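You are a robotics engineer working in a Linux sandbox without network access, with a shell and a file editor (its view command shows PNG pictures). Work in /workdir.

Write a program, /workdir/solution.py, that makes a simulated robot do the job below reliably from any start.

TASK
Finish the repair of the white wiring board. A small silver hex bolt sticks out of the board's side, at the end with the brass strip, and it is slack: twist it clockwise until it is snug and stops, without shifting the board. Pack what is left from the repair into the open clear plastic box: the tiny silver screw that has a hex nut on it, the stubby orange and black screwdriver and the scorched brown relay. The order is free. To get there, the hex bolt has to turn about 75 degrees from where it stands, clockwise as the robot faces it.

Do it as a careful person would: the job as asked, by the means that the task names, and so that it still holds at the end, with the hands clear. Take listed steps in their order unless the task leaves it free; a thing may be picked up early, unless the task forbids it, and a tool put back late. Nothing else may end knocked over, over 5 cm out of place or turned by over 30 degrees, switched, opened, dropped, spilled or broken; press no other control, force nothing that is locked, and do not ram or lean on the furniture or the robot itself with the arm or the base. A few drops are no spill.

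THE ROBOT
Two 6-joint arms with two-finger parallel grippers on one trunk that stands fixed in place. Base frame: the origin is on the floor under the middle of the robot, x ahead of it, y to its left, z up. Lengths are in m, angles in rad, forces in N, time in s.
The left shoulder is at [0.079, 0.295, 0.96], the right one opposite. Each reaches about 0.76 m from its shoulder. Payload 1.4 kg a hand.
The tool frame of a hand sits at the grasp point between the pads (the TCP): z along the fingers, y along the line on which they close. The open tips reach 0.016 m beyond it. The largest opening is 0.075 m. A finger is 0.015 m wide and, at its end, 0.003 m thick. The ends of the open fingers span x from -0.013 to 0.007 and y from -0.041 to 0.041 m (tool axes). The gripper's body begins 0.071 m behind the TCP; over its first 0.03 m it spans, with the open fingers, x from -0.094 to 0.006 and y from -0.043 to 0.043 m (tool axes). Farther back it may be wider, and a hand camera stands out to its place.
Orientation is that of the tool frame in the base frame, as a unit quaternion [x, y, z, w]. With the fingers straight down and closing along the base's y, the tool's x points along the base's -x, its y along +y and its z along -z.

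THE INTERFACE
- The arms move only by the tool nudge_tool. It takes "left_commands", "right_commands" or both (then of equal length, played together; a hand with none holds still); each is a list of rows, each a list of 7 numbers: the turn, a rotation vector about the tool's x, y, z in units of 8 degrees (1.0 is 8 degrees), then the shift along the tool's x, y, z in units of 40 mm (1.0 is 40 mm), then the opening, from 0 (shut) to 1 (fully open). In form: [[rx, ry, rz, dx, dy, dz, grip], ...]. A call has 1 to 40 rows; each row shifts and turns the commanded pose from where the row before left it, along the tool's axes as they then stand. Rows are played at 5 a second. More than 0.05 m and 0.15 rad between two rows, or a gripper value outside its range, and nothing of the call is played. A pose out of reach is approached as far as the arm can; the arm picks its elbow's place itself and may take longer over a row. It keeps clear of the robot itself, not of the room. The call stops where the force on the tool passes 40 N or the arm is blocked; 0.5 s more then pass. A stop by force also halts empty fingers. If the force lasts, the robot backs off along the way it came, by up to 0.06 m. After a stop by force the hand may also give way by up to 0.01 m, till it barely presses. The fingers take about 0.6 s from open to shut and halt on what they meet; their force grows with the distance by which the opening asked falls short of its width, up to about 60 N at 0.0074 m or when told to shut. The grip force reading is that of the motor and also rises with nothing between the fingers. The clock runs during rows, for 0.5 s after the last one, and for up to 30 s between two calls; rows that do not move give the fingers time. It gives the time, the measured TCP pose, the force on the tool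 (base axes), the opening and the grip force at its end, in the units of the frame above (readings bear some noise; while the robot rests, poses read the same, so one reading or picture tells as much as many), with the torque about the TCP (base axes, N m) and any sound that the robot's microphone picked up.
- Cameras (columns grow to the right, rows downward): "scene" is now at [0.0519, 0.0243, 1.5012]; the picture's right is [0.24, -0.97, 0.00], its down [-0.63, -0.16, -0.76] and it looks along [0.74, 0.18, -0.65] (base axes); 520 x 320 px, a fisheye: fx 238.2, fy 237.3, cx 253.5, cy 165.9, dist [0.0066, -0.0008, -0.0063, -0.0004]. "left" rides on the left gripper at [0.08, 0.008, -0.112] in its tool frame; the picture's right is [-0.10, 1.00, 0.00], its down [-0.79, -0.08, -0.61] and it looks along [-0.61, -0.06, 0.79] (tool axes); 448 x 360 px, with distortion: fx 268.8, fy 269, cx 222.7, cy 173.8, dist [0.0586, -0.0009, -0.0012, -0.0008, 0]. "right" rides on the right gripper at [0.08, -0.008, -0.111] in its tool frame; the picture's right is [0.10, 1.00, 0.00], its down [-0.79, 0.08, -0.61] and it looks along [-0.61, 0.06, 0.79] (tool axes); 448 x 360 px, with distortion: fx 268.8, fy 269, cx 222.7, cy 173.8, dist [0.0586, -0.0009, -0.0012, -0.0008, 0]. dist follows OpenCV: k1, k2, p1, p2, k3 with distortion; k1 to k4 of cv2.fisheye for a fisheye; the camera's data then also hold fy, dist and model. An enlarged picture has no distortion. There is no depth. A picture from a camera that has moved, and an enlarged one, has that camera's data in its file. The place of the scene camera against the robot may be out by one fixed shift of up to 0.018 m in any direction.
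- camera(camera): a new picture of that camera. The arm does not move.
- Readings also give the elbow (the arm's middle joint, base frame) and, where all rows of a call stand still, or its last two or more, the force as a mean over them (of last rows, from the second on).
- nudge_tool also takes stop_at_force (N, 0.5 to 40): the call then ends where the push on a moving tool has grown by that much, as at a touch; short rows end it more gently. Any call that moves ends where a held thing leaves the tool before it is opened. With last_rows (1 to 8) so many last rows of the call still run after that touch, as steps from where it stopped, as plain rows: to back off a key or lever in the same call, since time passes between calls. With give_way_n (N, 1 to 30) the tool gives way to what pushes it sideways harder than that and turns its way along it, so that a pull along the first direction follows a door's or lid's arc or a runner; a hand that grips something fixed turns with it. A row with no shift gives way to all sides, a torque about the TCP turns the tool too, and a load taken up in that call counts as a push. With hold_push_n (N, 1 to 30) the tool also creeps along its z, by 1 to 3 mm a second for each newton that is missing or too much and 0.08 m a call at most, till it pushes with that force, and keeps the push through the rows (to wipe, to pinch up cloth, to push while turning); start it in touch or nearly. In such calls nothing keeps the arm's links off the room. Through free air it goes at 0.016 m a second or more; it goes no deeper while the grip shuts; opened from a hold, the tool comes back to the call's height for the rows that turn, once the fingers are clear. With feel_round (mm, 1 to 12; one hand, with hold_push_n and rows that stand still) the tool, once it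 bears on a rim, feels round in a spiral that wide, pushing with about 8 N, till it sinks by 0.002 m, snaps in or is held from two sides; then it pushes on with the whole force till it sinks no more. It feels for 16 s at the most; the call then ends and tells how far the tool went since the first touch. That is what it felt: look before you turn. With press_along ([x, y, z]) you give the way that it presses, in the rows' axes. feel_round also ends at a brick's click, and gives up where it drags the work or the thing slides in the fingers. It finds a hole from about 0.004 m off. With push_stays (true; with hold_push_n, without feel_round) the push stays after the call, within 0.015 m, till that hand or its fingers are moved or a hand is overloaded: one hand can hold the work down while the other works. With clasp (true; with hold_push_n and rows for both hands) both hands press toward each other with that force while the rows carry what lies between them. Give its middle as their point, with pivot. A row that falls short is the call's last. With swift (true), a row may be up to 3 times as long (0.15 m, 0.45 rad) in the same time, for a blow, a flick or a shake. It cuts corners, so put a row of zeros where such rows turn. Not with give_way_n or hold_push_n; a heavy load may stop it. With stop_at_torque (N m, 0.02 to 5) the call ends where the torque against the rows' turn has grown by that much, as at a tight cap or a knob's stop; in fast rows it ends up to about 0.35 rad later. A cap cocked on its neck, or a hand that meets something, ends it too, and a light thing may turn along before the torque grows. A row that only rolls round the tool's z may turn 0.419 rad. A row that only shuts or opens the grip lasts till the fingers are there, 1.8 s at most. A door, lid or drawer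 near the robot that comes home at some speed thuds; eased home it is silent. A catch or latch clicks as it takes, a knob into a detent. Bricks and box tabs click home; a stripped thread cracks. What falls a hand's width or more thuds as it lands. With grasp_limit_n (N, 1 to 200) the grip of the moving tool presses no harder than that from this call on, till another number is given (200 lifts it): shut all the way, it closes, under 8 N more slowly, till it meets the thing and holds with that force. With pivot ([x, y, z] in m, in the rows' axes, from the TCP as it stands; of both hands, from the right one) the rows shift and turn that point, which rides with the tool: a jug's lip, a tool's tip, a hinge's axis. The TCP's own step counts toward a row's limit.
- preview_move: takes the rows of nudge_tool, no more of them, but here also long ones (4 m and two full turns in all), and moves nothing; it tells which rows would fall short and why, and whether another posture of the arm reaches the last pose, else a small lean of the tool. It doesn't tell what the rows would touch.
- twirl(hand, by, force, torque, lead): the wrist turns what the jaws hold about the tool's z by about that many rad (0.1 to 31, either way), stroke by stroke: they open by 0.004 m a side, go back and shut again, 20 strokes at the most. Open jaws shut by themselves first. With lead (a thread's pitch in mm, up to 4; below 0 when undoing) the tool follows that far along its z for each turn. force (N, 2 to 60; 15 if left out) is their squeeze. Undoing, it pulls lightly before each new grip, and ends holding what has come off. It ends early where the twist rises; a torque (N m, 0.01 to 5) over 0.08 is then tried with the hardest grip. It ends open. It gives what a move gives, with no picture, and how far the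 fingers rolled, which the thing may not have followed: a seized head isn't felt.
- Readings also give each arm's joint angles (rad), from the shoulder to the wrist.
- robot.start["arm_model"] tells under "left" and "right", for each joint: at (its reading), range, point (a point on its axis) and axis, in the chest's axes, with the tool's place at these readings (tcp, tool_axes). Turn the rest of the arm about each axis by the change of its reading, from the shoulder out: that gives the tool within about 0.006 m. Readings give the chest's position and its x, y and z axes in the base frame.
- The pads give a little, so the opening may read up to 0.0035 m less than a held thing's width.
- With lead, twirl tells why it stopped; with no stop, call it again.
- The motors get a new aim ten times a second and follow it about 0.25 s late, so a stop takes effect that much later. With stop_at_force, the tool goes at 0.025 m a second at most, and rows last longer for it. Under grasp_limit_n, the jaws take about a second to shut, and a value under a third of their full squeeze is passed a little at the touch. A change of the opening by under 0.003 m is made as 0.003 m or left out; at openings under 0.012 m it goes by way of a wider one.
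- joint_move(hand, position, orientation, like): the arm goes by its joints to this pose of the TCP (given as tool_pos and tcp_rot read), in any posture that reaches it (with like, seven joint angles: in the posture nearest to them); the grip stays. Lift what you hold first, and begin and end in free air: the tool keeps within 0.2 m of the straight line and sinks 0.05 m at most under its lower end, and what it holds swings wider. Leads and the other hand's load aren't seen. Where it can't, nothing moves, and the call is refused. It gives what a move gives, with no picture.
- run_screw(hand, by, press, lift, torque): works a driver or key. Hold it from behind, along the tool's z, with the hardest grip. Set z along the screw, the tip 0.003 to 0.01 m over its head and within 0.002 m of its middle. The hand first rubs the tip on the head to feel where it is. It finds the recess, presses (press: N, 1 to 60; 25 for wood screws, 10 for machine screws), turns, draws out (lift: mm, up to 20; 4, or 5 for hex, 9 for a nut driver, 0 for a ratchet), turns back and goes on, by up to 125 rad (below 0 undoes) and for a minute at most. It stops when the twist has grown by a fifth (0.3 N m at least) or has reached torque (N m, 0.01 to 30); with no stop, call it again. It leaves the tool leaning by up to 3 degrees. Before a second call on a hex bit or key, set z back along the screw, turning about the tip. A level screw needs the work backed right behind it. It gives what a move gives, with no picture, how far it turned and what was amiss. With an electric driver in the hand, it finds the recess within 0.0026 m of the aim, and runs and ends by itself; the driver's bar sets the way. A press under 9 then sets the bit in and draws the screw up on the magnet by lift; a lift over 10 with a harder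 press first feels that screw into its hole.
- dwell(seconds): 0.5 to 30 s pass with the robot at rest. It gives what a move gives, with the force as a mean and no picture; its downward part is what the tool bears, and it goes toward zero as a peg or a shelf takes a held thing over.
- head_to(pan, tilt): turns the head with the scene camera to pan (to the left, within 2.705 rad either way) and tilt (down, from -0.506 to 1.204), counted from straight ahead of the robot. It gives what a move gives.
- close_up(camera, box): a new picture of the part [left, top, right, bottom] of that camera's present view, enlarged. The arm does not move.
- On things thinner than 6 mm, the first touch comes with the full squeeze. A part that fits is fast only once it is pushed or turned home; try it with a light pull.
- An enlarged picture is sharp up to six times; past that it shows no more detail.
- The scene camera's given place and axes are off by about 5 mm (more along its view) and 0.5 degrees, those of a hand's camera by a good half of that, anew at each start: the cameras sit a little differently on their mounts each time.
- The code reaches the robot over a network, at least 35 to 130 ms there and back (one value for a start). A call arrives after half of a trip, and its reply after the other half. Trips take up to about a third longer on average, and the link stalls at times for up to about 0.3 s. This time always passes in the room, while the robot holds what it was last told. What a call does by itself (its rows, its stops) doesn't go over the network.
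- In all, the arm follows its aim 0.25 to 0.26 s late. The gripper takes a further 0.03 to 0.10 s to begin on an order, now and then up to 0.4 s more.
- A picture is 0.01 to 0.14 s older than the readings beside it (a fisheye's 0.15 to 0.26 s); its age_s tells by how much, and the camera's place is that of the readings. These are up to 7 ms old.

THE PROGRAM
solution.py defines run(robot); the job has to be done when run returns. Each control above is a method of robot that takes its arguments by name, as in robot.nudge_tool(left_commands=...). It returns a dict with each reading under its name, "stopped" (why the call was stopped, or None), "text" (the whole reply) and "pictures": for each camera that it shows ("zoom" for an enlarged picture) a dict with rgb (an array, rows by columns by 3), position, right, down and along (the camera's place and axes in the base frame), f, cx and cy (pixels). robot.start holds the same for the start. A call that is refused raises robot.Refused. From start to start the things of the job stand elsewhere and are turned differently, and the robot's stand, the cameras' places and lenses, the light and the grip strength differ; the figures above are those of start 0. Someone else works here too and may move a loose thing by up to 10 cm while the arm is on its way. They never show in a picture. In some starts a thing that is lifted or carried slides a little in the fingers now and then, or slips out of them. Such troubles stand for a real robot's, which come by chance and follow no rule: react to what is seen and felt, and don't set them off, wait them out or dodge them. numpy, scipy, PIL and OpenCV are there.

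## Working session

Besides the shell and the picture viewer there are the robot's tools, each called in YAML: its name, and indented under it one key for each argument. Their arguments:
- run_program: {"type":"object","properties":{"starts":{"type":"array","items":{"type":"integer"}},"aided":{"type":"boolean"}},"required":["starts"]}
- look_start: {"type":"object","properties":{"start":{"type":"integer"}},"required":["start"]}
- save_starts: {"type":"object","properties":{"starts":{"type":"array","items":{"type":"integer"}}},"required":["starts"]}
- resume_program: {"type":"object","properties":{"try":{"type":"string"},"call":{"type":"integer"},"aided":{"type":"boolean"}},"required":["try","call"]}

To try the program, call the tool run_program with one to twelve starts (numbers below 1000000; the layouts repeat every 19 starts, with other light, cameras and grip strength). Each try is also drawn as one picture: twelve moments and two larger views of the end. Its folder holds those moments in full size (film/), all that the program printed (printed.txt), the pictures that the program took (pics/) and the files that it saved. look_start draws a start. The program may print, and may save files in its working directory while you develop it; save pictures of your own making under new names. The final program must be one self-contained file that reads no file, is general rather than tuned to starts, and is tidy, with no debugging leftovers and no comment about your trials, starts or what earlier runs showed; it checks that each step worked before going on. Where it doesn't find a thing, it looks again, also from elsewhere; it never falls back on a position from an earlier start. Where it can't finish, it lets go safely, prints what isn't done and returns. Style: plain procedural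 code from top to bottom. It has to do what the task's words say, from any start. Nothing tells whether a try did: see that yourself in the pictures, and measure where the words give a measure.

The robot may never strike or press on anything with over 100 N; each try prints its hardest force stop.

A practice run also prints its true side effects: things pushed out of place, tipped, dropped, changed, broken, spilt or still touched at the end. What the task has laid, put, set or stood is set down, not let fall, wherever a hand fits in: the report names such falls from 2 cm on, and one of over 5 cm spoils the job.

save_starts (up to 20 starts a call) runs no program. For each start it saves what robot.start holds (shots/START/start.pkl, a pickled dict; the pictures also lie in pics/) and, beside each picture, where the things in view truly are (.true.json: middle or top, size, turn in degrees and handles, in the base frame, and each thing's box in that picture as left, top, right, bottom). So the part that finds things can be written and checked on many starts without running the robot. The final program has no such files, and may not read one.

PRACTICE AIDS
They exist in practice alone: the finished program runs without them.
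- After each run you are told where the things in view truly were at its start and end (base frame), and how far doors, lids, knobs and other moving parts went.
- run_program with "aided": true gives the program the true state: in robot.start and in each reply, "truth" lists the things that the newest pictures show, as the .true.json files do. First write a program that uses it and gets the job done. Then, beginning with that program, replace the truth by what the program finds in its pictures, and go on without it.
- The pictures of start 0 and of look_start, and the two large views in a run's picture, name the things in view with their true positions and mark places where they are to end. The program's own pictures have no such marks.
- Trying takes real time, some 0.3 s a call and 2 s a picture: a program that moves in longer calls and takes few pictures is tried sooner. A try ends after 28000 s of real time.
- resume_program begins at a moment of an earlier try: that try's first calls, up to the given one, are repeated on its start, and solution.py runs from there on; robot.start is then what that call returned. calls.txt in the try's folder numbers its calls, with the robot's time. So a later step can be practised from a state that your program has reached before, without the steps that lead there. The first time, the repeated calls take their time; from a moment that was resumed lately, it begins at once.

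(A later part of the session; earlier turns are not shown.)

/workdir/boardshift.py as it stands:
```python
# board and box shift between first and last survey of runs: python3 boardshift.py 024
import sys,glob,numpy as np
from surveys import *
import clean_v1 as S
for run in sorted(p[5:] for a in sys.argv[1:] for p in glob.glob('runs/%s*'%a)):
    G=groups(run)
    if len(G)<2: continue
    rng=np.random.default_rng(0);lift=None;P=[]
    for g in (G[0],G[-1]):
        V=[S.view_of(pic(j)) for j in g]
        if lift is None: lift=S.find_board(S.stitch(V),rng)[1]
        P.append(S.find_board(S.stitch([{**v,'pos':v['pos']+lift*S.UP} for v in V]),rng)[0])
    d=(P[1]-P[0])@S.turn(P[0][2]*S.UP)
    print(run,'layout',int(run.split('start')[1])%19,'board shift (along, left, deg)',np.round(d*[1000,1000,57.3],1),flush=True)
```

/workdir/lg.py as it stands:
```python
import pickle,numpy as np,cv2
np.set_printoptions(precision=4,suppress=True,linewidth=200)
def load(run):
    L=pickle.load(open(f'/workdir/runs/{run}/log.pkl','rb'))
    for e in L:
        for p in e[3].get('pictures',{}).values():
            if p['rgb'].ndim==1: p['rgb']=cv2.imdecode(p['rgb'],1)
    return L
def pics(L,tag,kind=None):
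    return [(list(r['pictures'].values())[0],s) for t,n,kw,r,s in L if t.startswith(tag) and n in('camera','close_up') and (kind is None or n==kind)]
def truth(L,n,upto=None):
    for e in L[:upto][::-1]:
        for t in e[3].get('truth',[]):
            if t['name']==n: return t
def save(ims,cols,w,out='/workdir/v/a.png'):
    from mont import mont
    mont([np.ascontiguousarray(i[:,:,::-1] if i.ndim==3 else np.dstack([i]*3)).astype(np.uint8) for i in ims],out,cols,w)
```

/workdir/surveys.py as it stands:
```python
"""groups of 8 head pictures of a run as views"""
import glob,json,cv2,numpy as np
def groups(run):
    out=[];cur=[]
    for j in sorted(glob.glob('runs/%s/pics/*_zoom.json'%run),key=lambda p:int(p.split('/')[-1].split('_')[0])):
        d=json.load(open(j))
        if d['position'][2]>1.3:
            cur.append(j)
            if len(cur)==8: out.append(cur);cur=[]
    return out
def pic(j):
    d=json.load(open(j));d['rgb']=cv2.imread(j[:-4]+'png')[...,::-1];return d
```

run_program:
  starts: [308,309,310,311,312,313,314,315]

```text
start 308: the program ran to its end; ended at 447 s after 228 calls; force stops 0; side effects: none; picture: runs/028_start308/film.png
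truly, at the start (base frame, m): hex bolt middle [0.429, 0.055, 0.714], turned to 75.0 degrees (shut 0.0, open 1800.0); spare screw with nut middle [0.318, 0.464, 0.712], turned 90.0 degrees; lidded parts box middle [0.496, 0.338, 0.735], turned 86.0 degrees; stubby screwdriver middle [0.402, 0.545, 0.721], turned 123.0 degrees; scorched relay middle [0.5, 0.531, 0.716], turned 109.0 degrees; lid middle [0.144, 0.593, 0.723], turned 130.0 degrees; white wire length middle [0.556, 0.228, 0.707], turned to -0.0 degrees (shut 0.0, open 110.0); half-connected wire middle [0.588, 0.225, 0.732], turned -140.0 degrees; half-connected wire middle [0.581, 0.232, 0.723], turned -140.0 degrees; yellow wire length middle [0.555, 0.213, 0.707], turned to -0.0 degrees (shut 0.0, open 110.0); blue wire length middle [0.573, 0.205, 0.725], turned to 0.0 degrees (shut 0.0, open 110.0); yellow wire length middle [0.576, 0.236, 0.715], turned to 0.0 degrees (shut 0.0, open 110.0); yellow wire length middle [0.559, 0.206, 0.709], turned to -0.0 degrees (shut 0.0, open 110.0); half-connected wire middle [0.595, 0.237, 0.729], turned -140.0 degrees; yellow wire length middle [0.576, 0.197, 0.725], turned to 0.0 degrees (shut 0.0, open 110.0); half-connected wire middle [0.603, 0.245, 0.731], turned -140.0 degrees
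truly, at the end (base frame, m): hex bolt middle [0.429, 0.055, 0.714], turned to -0.0 degrees (shut 0.0, open 1800.0); spare screw with nut middle [0.49, 0.4, 0.714], turned 4.0 degrees; lidded parts box middle [0.492, 0.338, 0.735], turned 89.0 degrees; stubby screwdriver middle [0.486, 0.327, 0.725], turned 95.0 degrees; scorched relay middle [0.479, 0.353, 0.729], turned -63.0 degrees; lid middle [0.144, 0.593, 0.723], turned 130.0 degrees; cross-head screwdriver middle [0.121, 0.824, 0.719], turned 130.0 degrees
truly, parts that move: hex bolt turns from 0 (shut) to 1800 (open) degrees: 75 at the start, -0 to 75 on the way, -0 at the end; white wire length turns from 0 (shut) to 110 (open) degrees: -0 at the start, -0.1 to -0 on the way, -0 at the end; yellow wire length turns from 0 (shut) to 110 (open) degrees: -0 at the start, -0 to -0 on the way, -0 at the end; blue wire length turns from 0 (shut) to 110 (open) degrees: 0 at the start, 0 to 0 on the way, -0 at the end; yellow wire length turns from 0 (shut) to 110 (open) degrees: 0 at the start, 0 to 0 on the way, 0 at the end; yellow wire length turns from 0 (shut) to 110 (open) degrees: -0 at the start, -0 to -0 on the way, -0 at the end; yellow wire length turns from 0 (shut) to 110 (open) degrees: 0 at the start, 0 to 0 on the way, 0 at the end; yellow wire length turns from 0 (shut) to 110 (open) degrees: 0 at the start, 0 to 0 on the way, 0 at the end
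The bolt is snug and the three things are in the box.

start 309: the program ran to its end; ended at 502 s after 248 calls; force stops 0; side effects: none; picture: runs/028_start309/film.png
truly, at the start (base frame, m): hex bolt middle [0.345, -0.165, 0.714], turned to 75.0 degrees (shut 0.0, open 1800.0); spare screw with nut middle [0.475, 0.204, 0.712], turned -69.0 degrees; lidded parts box middle [0.573, 0.063, 0.735], turned 111.0 degrees; stubby screwdriver middle [0.593, 0.225, 0.721], turned 101.0 degrees; scorched relay middle [0.7, 0.159, 0.716], turned 70.0 degrees; yellow wire length middle [0.408, -0.32, 0.767], turned to 0.0 degrees (shut 0.0, open 110.0); board wire middle [0.435, -0.332, 0.77], turned -179.0 degrees; board wire middle [0.426, -0.31, 0.761], turned -179.0 degrees; short clear terminal cover middle [0.432, -0.344, 0.75], turned -179.0 degrees; yellow wire length middle [0.398, -0.287, 0.757], turned to 0.0 degrees (shut 0.0, open 110.0); eighth rear relay base middle [0.403, -0.33, 0.738], slid to -0.0 (shut 0.0, open 0.0); black wire length middle [0.45, -0.312, 0.762], turned to -0.0 degrees (shut 0.0, open 110.0); yellow wire length middle [0.467, -0.314, 0.771], turned to -0.0 degrees (shut 0.0, open 110.0); plug-in relay middle [0.488, -0.329, 0.767], turned -179.0 degrees; yellow wire length middle [0.404, -0.259, 0.744], turned to -0.0 degrees (shut 0.0, open 110.0); seventh rear relay base middle [0.461, -0.329, 0.738], slid to -0.0 (shut 0.0, open 0.0)
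truly, at the end (base frame, m): spare screw with nut middle [0.567, 0.067, 0.713], turned -132.0 degrees; lidded parts box middle [0.571, 0.064, 0.735], turned 112.0 degrees; stubby screwdriver middle [0.579, 0.045, 0.725], turned 96.0 degrees; scorched relay middle [0.561, 0.101, 0.726], turned -67.0 degrees
truly, parts that move: hex bolt turns from 0 (shut) to 1800 (open) degrees: 75 at the start, -0 to 75 on the way, -0 at the end; yellow wire length turns from 0 (shut) to 110 (open) degrees: 0 at the start, 0 to 0 on the way, 0 at the end; yellow wire length turns from 0 (shut) to 110 (open) degrees: 0 at the start, 0 to 0 on the way, 0 at the end; eighth rear relay base slides from 0 (shut) to 0 (open) mm: -0 at the start, -0 to -0 on the way, -0 at the end; black wire length turns from 0 (shut) to 110 (open) degrees: -0 at the start, -0 to -0 on the way, 0 at the end; yellow wire length turns from 0 (shut) to 110 (open) degrees: -0 at the start, -0 to -0 on the way, -0 at the end; yellow wire length turns from 0 (shut) to 110 (open) degrees: -0 at the start, -1.3 to -0 on the way, -1.3 at the end; seventh rear relay base slides from 0 (shut) to 0 (open) mm: -0 at the start, -0 to -0 on the way, -0 at the end
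The bolt is snug and the three things are in the box.

start 310: the program ran to its end; ended at 502 s after 246 calls; force stops 0; side effects: none; picture: runs/028_start310/film.png
truly, at the start (base frame, m): hex bolt middle [0.353, -0.212, 0.714], turned to 75.0 degrees (shut 0.0, open 1800.0); spare screw with nut middle [0.507, 0.155, 0.712], turned -83.0 degrees; lidded parts box middle [0.584, -0.034, 0.735], turned 136.0 degrees; stubby screwdriver middle [0.623, 0.137, 0.721], turned -123.0 degrees; scorched relay middle [0.699, 0.123, 0.716], turned 71.0 degrees; plug-in relay middle [0.418, -0.262, 0.767], turned -178.0 degrees; plug-in relay middle [0.441, -0.261, 0.767], turned -178.0 degrees; ninth front relay base middle [0.418, -0.262, 0.739], slid to 0.0 (shut 0.0, open 0.0); eighth front relay base middle [0.441, -0.261, 0.739], slid to 0.0 (shut 0.0, open 0.0); yellow wire length middle [0.415, -0.304, 0.744], turned to -0.0 degrees (shut 0.0, open 110.0); seventh front relay base middle [0.464, -0.26, 0.739], slid to 0.0 (shut 0.0, open 0.0); yellow wire length middle [0.41, -0.331, 0.757], turned to 0.0 degrees (shut 0.0, open 110.0); black wire length middle [0.439, -0.303, 0.744], turned to -0.1 degrees (shut 0.0, open 110.0); black wire length middle [0.447, -0.302, 0.744], turned to -0.0 degrees (shut 0.0, open 110.0); black wire length middle [0.433, -0.331, 0.753], turned to -0.0 degrees (shut 0.0, open 110.0); black wire length middle [0.425, -0.315, 0.734], turned to 0.0 degrees (shut 0.0, open 110.0)
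truly, at the end (base frame, m): spare screw with nut middle [0.559, 0.011, 0.716], turned -12.0 degrees; lidded parts box middle [0.581, -0.032, 0.735], turned 134.0 degrees; stubby screwdriver middle [0.595, -0.053, 0.725], turned 161.0 degrees; scorched relay middle [0.584, -0.021, 0.72], turned 146.0 degrees
truly, parts that move: hex bolt turns from 0 (shut) to 1800 (open) degrees: 75 at the start, -0 to 75 on the way, -0 at the end; ninth front relay base slides from 0 (shut) to 0 (open) mm: 0 at the start, 0 to 0 on the way, 0 at the end; eighth front relay base slides from 0 (shut) to 0 (open) mm: 0 at the start, 0 to 0 on the way, 0 at the end; yellow wire length turns from 0 (shut) to 110 (open) degrees: -0 at the start, -1.3 to -0 on the way, -1.3 at the end; seventh front relay base slides from 0 (shut) to 0 (open) mm: 0 at the start, 0 to 0 on the way, 0 at the end; yellow wire length turns from 0 (shut) to 110 (open) degrees: 0 at the start, 0 to 0 on the way, 0 at the end; black wire length turns from 0 (shut) to 110 (open) degrees: -0.1 at the start, -0.3 to -0.1 on the way, -0.3 at the end; black wire length turns from 0 (shut) to 110 (open) degrees: -0 at the start, -0.1 to -0 on the way, -0.1 at the end
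The bolt is snug and the three things are in the box.

start 311: the program ran to its end; ended at 456 s after 228 calls; force stops 0; side effects: none; picture: runs/028_start311/film.png
truly, at the start (base frame, m): hex bolt middle [0.334, 0.091, 0.714], turned to 75.0 degrees (shut 0.0, open 1800.0); spare screw with nut middle [0.245, 0.367, 0.712], turned -176.0 degrees; lidded parts box middle [0.369, 0.403, 0.735], turned -32.0 degrees; stubby screwdriver middle [0.279, 0.541, 0.721], turned -123.0 degrees; scorched relay middle [0.366, 0.571, 0.716], turned 113.0 degrees; plug-in relay middle [0.416, 0.097, 0.767], turned -136.0 degrees; plug-in relay middle [0.433, 0.113, 0.767], turned -136.0 degrees; yellow wire length middle [0.457, 0.04, 0.757], turned to 0.0 degrees (shut 0.0, open 110.0); ninth front relay base middle [0.416, 0.097, 0.739], slid to 0.0 (shut 0.0, open 0.0); yellow wire length middle [0.442, 0.064, 0.744], turned to -0.0 degrees (shut 0.0, open 110.0); yellow wire length middle [0.487, 0.023, 0.767], turned to 0.0 degrees (shut 0.0, open 110.0); plug-in relay middle [0.449, 0.13, 0.767], turned -136.0 degrees; black wire length middle [0.473, 0.056, 0.753], turned to -0.0 degrees (shut 0.0, open 110.0); eighth front relay base middle [0.432, 0.114, 0.739], slid to 0.0 (shut 0.0, open 0.0); black wire length middle [0.459, 0.081, 0.744], turned to -0.1 degrees (shut 0.0, open 110.0); board wire middle [0.493, 0.043, 0.761], turned -136.0 degrees
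truly, at the end (base frame, m): hex bolt middle [0.334, 0.091, 0.714], turned to -0.0 degrees (shut 0.0, open 1800.0); spare screw with nut middle [0.349, 0.391, 0.713], turned -88.0 degrees; lidded parts box middle [0.369, 0.403, 0.735], turned -31.0 degrees; stubby screwdriver middle [0.381, 0.397, 0.725], turned 145.0 degrees; scorched relay middle [0.33, 0.424, 0.725], turned -38.0 degrees; lid middle [0.007, 0.605, 0.723], turned 134.0 degrees; tester dial middle [0.183, 0.783, 0.757], turned to 0.0 degrees (shut 0.0, open 80.0); plug-in relay middle [0.112, 0.848, 0.718], turned 94.0 degrees; tester relay base middle [0.244, 0.77, 0.76], slid to 0.0 (shut 0.0, open 0.0); plug-in relay middle [0.138, 0.876, 0.718], turned 94.0 degrees; nine volt battery middle [0.234, 0.831, 0.773], turned 134.0 degrees; spares tray middle [0.105, 0.911, 0.717], turned 134.0 degrees; battery holder middle [0.234, 0.831, 0.753], slid to 0.0 (shut 0.0, open 0.0); relay tester middle [0.252, 0.761, 0.726], turned 134.0 degrees
truly, parts that move: hex bolt turns from 0 (shut) to 1800 (open) degrees: 75 at the start, -0 to 75 on the way, -0 at the end; yellow wire length turns from 0 (shut) to 110 (open) degrees: 0 at the start, 0 to 0 on the way, 0 at the end; ninth front relay base slides from 0 (shut) to 0 (open) mm: 0 at the start, 0 to 0 on the way, 0 at the end; yellow wire length turns from 0 (shut) to 110 (open) degrees: -0 at the start, -1.2 to -0 on the way, -1.2 at the end; yellow wire length turns from 0 (shut) to 110 (open) degrees: 0 at the start, 0 to 0 on the way, 0 at the end; black wire length turns from 0 (shut) to 110 (open) degrees: -0 at the start, -0.1 to -0 on the way, -0.1 at the end; eighth front relay base slides from 0 (shut) to 0 (open) mm: 0 at the start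, 0 to 0 on the way, 0 at the end; black wire length turns from 0 (shut) to 110 (open) degrees: -0.1 at the start, -0.3 to -0.1 on the way, -0.3 at the end
The bolt is snug and the three things are in the box.

start 312: the program ran to its end; ended at 559 s after 280 calls; force stops 0; side effects: none; picture: runs/028_start312/film.png
truly, at the start (base frame, m): hex bolt middle [0.307, -0.147, 0.714], turned to 75.0 degrees (shut 0.0, open 1800.0); spare screw with nut middle [0.453, 0.172, 0.712], turned -98.0 degrees; lidded parts box middle [0.521, 0.018, 0.735], turned 96.0 degrees; stubby screwdriver middle [0.528, 0.234, 0.721], turned 153.0 degrees; scorched relay middle [0.658, 0.183, 0.716], turned 70.0 degrees; plug-in relay middle [0.371, -0.199, 0.767], turned -179.0 degrees; plug-in relay middle [0.394, -0.198, 0.767], turned -179.0 degrees; plug-in relay middle [0.418, -0.197, 0.767], turned -179.0 degrees; ninth front relay base middle [0.371, -0.198, 0.739], slid to 0.0 (shut 0.0, open 0.0); eighth front relay base middle [0.394, -0.198, 0.739], slid to 0.0 (shut 0.0, open 0.0); seventh front relay base middle [0.418, -0.197, 0.739], slid to 0.0 (shut 0.0, open 0.0); yellow wire length middle [0.368, -0.24, 0.744], turned to -0.0 degrees (shut 0.0, open 110.0); black wire length middle [0.391, -0.24, 0.744], turned to -0.1 degrees (shut 0.0, open 110.0); yellow wire length middle [0.362, -0.268, 0.757], turned to 0.0 degrees (shut 0.0, open 110.0); black wire length middle [0.4, -0.239, 0.744], turned to -0.0 degrees (shut 0.0, open 110.0); sixth front relay base middle [0.444, -0.196, 0.738], slid to -0.0 (shut 0.0, open 0.0)
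truly, at the end (base frame, m): spare screw with nut middle [0.505, 0.004, 0.716], turned 118.0 degrees; lidded parts box middle [0.524, 0.016, 0.735], turned 97.0 degrees; stubby screwdriver middle [0.533, 0.0, 0.725], turned 82.0 degrees; scorched relay middle [0.511, 0.043, 0.72], turned 101.0 degrees
truly, parts that move: hex bolt turns from 0 (shut) to 1800 (open) degrees: 75 at the start, -0 to 75 on the way, -0 at the end; ninth front relay base slides from 0 (shut) to 0 (open) mm: 0 at the start, 0 to 0 on the way, 0 at the end; eighth front relay base slides from 0 (shut) to 0 (open) mm: 0 at the start, 0 to 0 on the way, 0 at the end; seventh front relay base slides from 0 (shut) to 0 (open) mm: 0 at the start, 0 to 0 on the way, 0 at the end; yellow wire length turns from 0 (shut) to 110 (open) degrees: -0 at the start, -1.3 to -0 on the way, -1.3 at the end; black wire length turns from 0 (shut) to 110 (open) degrees: -0.1 at the start, -0.2 to -0.1 on the way, -0.2 at the end; yellow wire length turns from 0 (shut) to 110 (open) degrees: 0 at the start, 0 to 0 on the way, 0 at the end; black wire length turns from 0 (shut) to 110 (open) degrees: -0 at the start, -0.1 to -0 on the way, -0.1 at the end
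Trying again, as the screwdriver does not show where it was
Trying again, as the hand does not get down to the floor of the box
The bolt is snug and the three things are in the box.

start 313: the program ran to its end; ended at 450 s after 229 calls; force stops 0; side effects: none; picture: runs/028_start313/film.png
truly, at the start (base frame, m): hex bolt middle [0.341, 0.035, 0.714], turned to 75.0 degrees (shut 0.0, open 1800.0); lidded parts box middle [0.418, 0.264, 0.735], turned -144.0 degrees; stubby screwdriver middle [0.399, 0.379, 0.721], turned 46.0 degrees; scorched relay middle [0.419, 0.51, 0.716], turned 108.0 degrees; plug-in relay middle [0.423, 0.033, 0.767], turned -141.0 degrees; plug-in relay middle [0.441, 0.048, 0.767], turned -141.0 degrees; ninth front relay base middle [0.423, 0.033, 0.739], slid to 0.0 (shut 0.0, open 0.0); plug-in relay middle [0.459, 0.062, 0.767], turned -141.0 degrees; yellow wire length middle [0.446, -0.002, 0.744], turned to -0.0 degrees (shut 0.0, open 110.0); yellow wire length middle [0.458, -0.028, 0.757], turned to 0.0 degrees (shut 0.0, open 110.0); eighth front relay base middle [0.441, 0.048, 0.739], slid to 0.0 (shut 0.0, open 0.0); black wire length middle [0.464, 0.012, 0.744], turned to -0.1 degrees (shut 0.0, open 110.0); black wire length middle [0.476, -0.013, 0.753], turned to -0.0 degrees (shut 0.0, open 110.0); black wire length middle [0.471, 0.018, 0.744], turned to -0.0 degrees (shut 0.0, open 110.0); black wire length middle [0.46, -0.005, 0.734], turned to 0.0 degrees (shut 0.0, open 110.0); seventh front relay base middle [0.459, 0.062, 0.739], slid to 0.0 (shut 0.0, open 0.0)
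truly, at the end (base frame, m): hex bolt middle [0.341, 0.035, 0.714], turned to -0.0 degrees (shut 0.0, open 1800.0); lidded parts box middle [0.415, 0.258, 0.735], turned -144.0 degrees; stubby screwdriver middle [0.407, 0.241, 0.725], turned 44.0 degrees; scorched relay middle [0.447, 0.268, 0.723], turned -145.0 degrees; lid middle [0.064, 0.577, 0.723], turned 129.0 degrees; cross-head screwdriver middle [0.044, 0.808, 0.719], turned 129.0 degrees; tester dial middle [0.257, 0.738, 0.757], turned to 0.0 degrees (shut 0.0, open 80.0); plug-in relay middle [0.192, 0.81, 0.718], turned 88.0 degrees
truly, parts that move: hex bolt turns from 0 (shut) to 1800 (open) degrees: 75 at the start, -0 to 75 on the way, -0 at the end; ninth front relay base slides from 0 (shut) to 0 (open) mm: 0 at the start, 0 to 0 on the way, 0 at the end; yellow wire length turns from 0 (shut) to 110 (open) degrees: -0 at the start, -1.2 to -0 on the way, -1.2 at the end; yellow wire length turns from 0 (shut) to 110 (open) degrees: 0 at the start, 0 to 0 on the way, 0 at the end; eighth front relay base slides from 0 (shut) to 0 (open) mm: 0 at the start, 0 to 0 on the way, 0 at the end; black wire length turns from 0 (shut) to 110 (open) degrees: -0.1 at the start, -0.3 to -0.1 on the way, -0.3 at the end; black wire length turns from 0 (shut) to 110 (open) degrees: -0 at the start, -0.1 to -0 on the way, -0.1 at the end; black wire length turns from 0 (shut) to 110 (open) degrees: -0 at the start, -0.1 to -0 on the way, -0.1 at the end
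The bolt is snug and the three things are in the box.

start 314: the program ran to its end; ended at 559 s after 271 calls; force stops 0; side effects: none; picture: runs/028_start314/film.png
truly, at the start (base frame, m): hex bolt middle [0.343, 0.141, 0.714], turned to 75.0 degrees (shut 0.0, open 1800.0); lidded parts box middle [0.352, 0.428, 0.735], turned 40.0 degrees; stubby screwdriver middle [0.219, 0.604, 0.721], turned -32.0 degrees; scorched relay middle [0.36, 0.622, 0.716], turned 115.0 degrees; plug-in relay middle [0.425, 0.15, 0.767], turned -134.0 degrees; yellow wire length middle [0.467, 0.094, 0.757], turned to 0.0 degrees (shut 0.0, open 110.0); plug-in relay middle [0.441, 0.166, 0.767], turned -134.0 degrees; ninth front relay base middle [0.424, 0.15, 0.739], slid to 0.0 (shut 0.0, open 0.0); yellow wire length middle [0.451, 0.118, 0.744], turned to -0.0 degrees (shut 0.0, open 110.0); yellow wire length middle [0.497, 0.078, 0.767], turned to 0.0 degrees (shut 0.0, open 110.0); black wire length middle [0.483, 0.111, 0.753], turned to -0.0 degrees (shut 0.0, open 110.0); plug-in relay middle [0.457, 0.183, 0.767], turned -134.0 degrees; black wire length middle [0.468, 0.135, 0.744], turned to -0.1 degrees (shut 0.0, open 110.0); eighth front relay base middle [0.44, 0.167, 0.739], slid to 0.0 (shut 0.0, open 0.0); board wire middle [0.503, 0.098, 0.761], turned -134.0 degrees; black wire length middle [0.474, 0.141, 0.744], turned to -0.0 degrees (shut 0.0, open 110.0)
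truly, at the end (base frame, m): hex bolt middle [0.343, 0.141, 0.714], turned to -0.0 degrees (shut 0.0, open 1800.0); lidded parts box middle [0.352, 0.428, 0.735], turned 40.0 degrees; stubby screwdriver middle [0.34, 0.408, 0.725], turned 39.0 degrees; scorched relay middle [0.372, 0.461, 0.72], turned 43.0 degrees; lid middle [0.0, 0.645, 0.723], turned 136.0 degrees; tester dial middle [0.171, 0.828, 0.757], turned to 0.0 degrees (shut 0.0, open 80.0); plug-in relay middle [0.098, 0.891, 0.718], turned 96.0 degrees; tester relay base middle [0.232, 0.817, 0.76], slid to 0.0 (shut 0.0, open 0.0); nine volt battery middle [0.221, 0.878, 0.773], turned 136.0 degrees; plug-in relay middle [0.123, 0.92, 0.718], turned 96.0 degrees
truly, parts that move: hex bolt turns from 0 (shut) to 1800 (open) degrees: 75 at the start, -0 to 75 on the way, -0 at the end; yellow wire length turns from 0 (shut) to 110 (open) degrees: 0 at the start, 0 to 0 on the way, 0 at the end; ninth front relay base slides from 0 (shut) to 0 (open) mm: 0 at the start, 0 to 0 on the way, 0 at the end; yellow wire length turns from 0 (shut) to 110 (open) degrees: -0 at the start, -1.3 to -0 on the way, -1.3 at the end; yellow wire length turns from 0 (shut) to 110 (open) degrees: 0 at the start, 0 to 0 on the way, 0 at the end; black wire length turns from 0 (shut) to 110 (open) degrees: -0 at the start, -0.1 to -0 on the way, -0.1 at the end; black wire length turns from 0 (shut) to 110 (open) degrees: -0.1 at the start, -0.3 to -0.1 on the way, -0.3 at the end; eighth front relay base slides from 0 (shut) to 0 (open) mm: 0 at the start, 0 to 0 on the way, 0 at the end
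Trying again, as the relay does not show where it was
The bolt is snug and the three things are in the box.

start 315: the program ran to its end; ended at 667 s after 322 calls; force stops 0; side effects: none; picture: runs/028_start315/film.png
truly, at the start (base frame, m): spare screw with nut middle [0.423, 0.064, 0.712], turned 154.0 degrees; lidded parts box middle [0.533, -0.001, 0.735], turned 75.0 degrees; stubby screwdriver middle [0.482, 0.142, 0.721], turned 54.0 degrees; scorched relay middle [0.596, 0.154, 0.716], turned 116.0 degrees; lid middle [0.235, 0.168, 0.723], turned 137.0 degrees; left brass pad middle [0.471, 0.293, 0.749], slid to 0.0 (shut 0.0, open 0.0); right brass pad middle [0.503, 0.263, 0.749], slid to 0.0 (shut 0.0, open 0.0); tester dial middle [0.402, 0.356, 0.757], turned to 0.0 degrees (shut 0.0, open 80.0); tester relay base middle [0.463, 0.346, 0.76], slid to 0.0 (shut 0.0, open 0.0); test button middle [0.5, 0.32, 0.752], slid to -0.0 (shut 0.0, open 0.003); relay tester middle [0.472, 0.338, 0.726], turned 137.0 degrees; nine volt battery middle [0.45, 0.406, 0.773], turned 137.0 degrees; battery holder middle [0.451, 0.406, 0.753], slid to 0.0 (shut 0.0, open 0.0); cross-head screwdriver middle [0.181, 0.394, 0.719], turned 137.0 degrees; plug-in relay middle [0.328, 0.417, 0.718], turned 97.0 degrees; plug-in relay middle [0.352, 0.446, 0.718], turned 97.0 degrees
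truly, at the end (base frame, m): hex bolt middle [0.589, -0.327, 0.714], turned to -0.0 degrees (shut 0.0, open 1800.0); spare screw with nut middle [0.525, -0.06, 0.713], turned 1.0 degrees; lidded parts box middle [0.533, 0.0, 0.735], turned 76.0 degrees; stubby screwdriver middle [0.547, 0.016, 0.725], turned -102.0 degrees; scorched relay middle [0.526, -0.02, 0.726], turned -5.0 degrees; top drawer middle [-0.136, 0.681, 0.729], slid to 0.0 (shut 0.0, open 0.304); scrap tray middle [0.203, 0.571, 0.719], turned 137.0 degrees; nine volt battery middle [0.256, 0.497, 0.715], turned 141.0 degrees; cross-head screwdriver middle [0.181, 0.394, 0.719], turned 137.0 degrees
truly, parts that move: left brass pad slides from 0 (shut) to 0 (open) mm: 0 at the start, 0 to 0 on the way, 0 at the end; right brass pad slides from 0 (shut) to 0 (open) mm: 0 at the start, 0 to 0 on the way, 0 at the end; tester dial turns from 0 (shut) to 80 (open) degrees: 0 at the start, 0 to 0 on the way, 0 at the end; tester relay base slides from 0 (shut) to 0 (open) mm: 0 at the start, 0 to 0 on the way, 0 at the end; test button slides from 0 (shut) to 3 (open) mm: -0 at the start, -0 to -0 on the way, -0 at the end; battery holder slides from 0 (shut) to 0 (open) mm: 0 at the start, 0 to 0 on the way, 0 at the end; top drawer slides from 0 (shut) to 304 (open) mm: 0 at the start, 0 to 0 on the way, 0 at the end; ninth front relay base slides from 0 (shut) to 0 (open) mm: 0 at the start, 0 to 0 on the way, 0 at the end
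Trying again, as the rim of the box does not show where it was
Trying again, as the fingers have no firm hold of the screw
The bolt is snug and the three things are in the box.
```

```bash
cd /workdir; python3 boardshift.py 028; python3 endbox.py 028_start313,0.415,0.258 028_start314,0.352,0.428; cat endbox.py; ls runs/028_start313 runs/028_start313/film
```

```text
028_start308 layout 4 board shift (along, left, deg) [-0.1  0.5 -0. ]
028_start309 layout 5 board shift (along, left, deg) [-0.2  0.   0. ]
028_start310 layout 6 board shift (along, left, deg) [ 0.  -0.3  0. ]
028_start311 layout 7 board shift (along, left, deg) [-0.1  0.2  0. ]
028_start312 layout 8 board shift (along, left, deg) [-0.5 -0.7  0.1]
028_start313 layout 9 board shift (along, left, deg) [-0.  0. -0.]
028_start314 layout 10 board shift (along, left, deg) [-0.2 -0.1  0.1]
028_start315 layout 11 board shift (along, left, deg) [-0.1  0.3  0. ]
# crops of the box from the last scene tiles of each run
import json,glob,sys,re,numpy as np,cv2
from lg import save
ims=[]
for arg in sys.argv[1:]:
    run,x,y=arg.split(',');P=np.array([float(x),float(y),0.72]);best=None
    fs=[f for f in sorted(glob.glob('runs/%s/pics/*_zoom.json'%run)) if json.load(open(f))['position'][2]>1.3][-8:]
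    for f in fs:
        j=json.load(open(f));l=(P-j['position'])@np.c_[j['right'],j['down'],j['along']];p=l[:2]/l[2]*j['f']+[j['cx'],j['cy']]
        d=np.abs(p-260).max()
        if l[2]>0 and (best is None or d<best[0]): best=d,f,p
    im=cv2.imread(best[1][:-5]+'.png')[...,::-1];o=cv2.resize(cv2.getRectSubPix(np.ascontiguousarray(im),(280,280),tuple(map(float,np.clip(best[2],140,380)))),(400,400),interpolation=cv2.INTER_CUBIC)
    cv2.putText(o,run,(4,16),0,.55,(255,255,0));ims.append(o)
save(ims,min(4,len(ims)),400)
runs/028_start313:
calls.txt
film
film.png
pics
printed.txt
solution.py

runs/028_start313/film:
00_0s.png
01_19s.png
02_59s.png
03_77s.png
04_102s.png
05_129s.png
06_164s.png
07_199s.png
08_255s.png
09_306s.png
10_384s.png
11_450s.png
```

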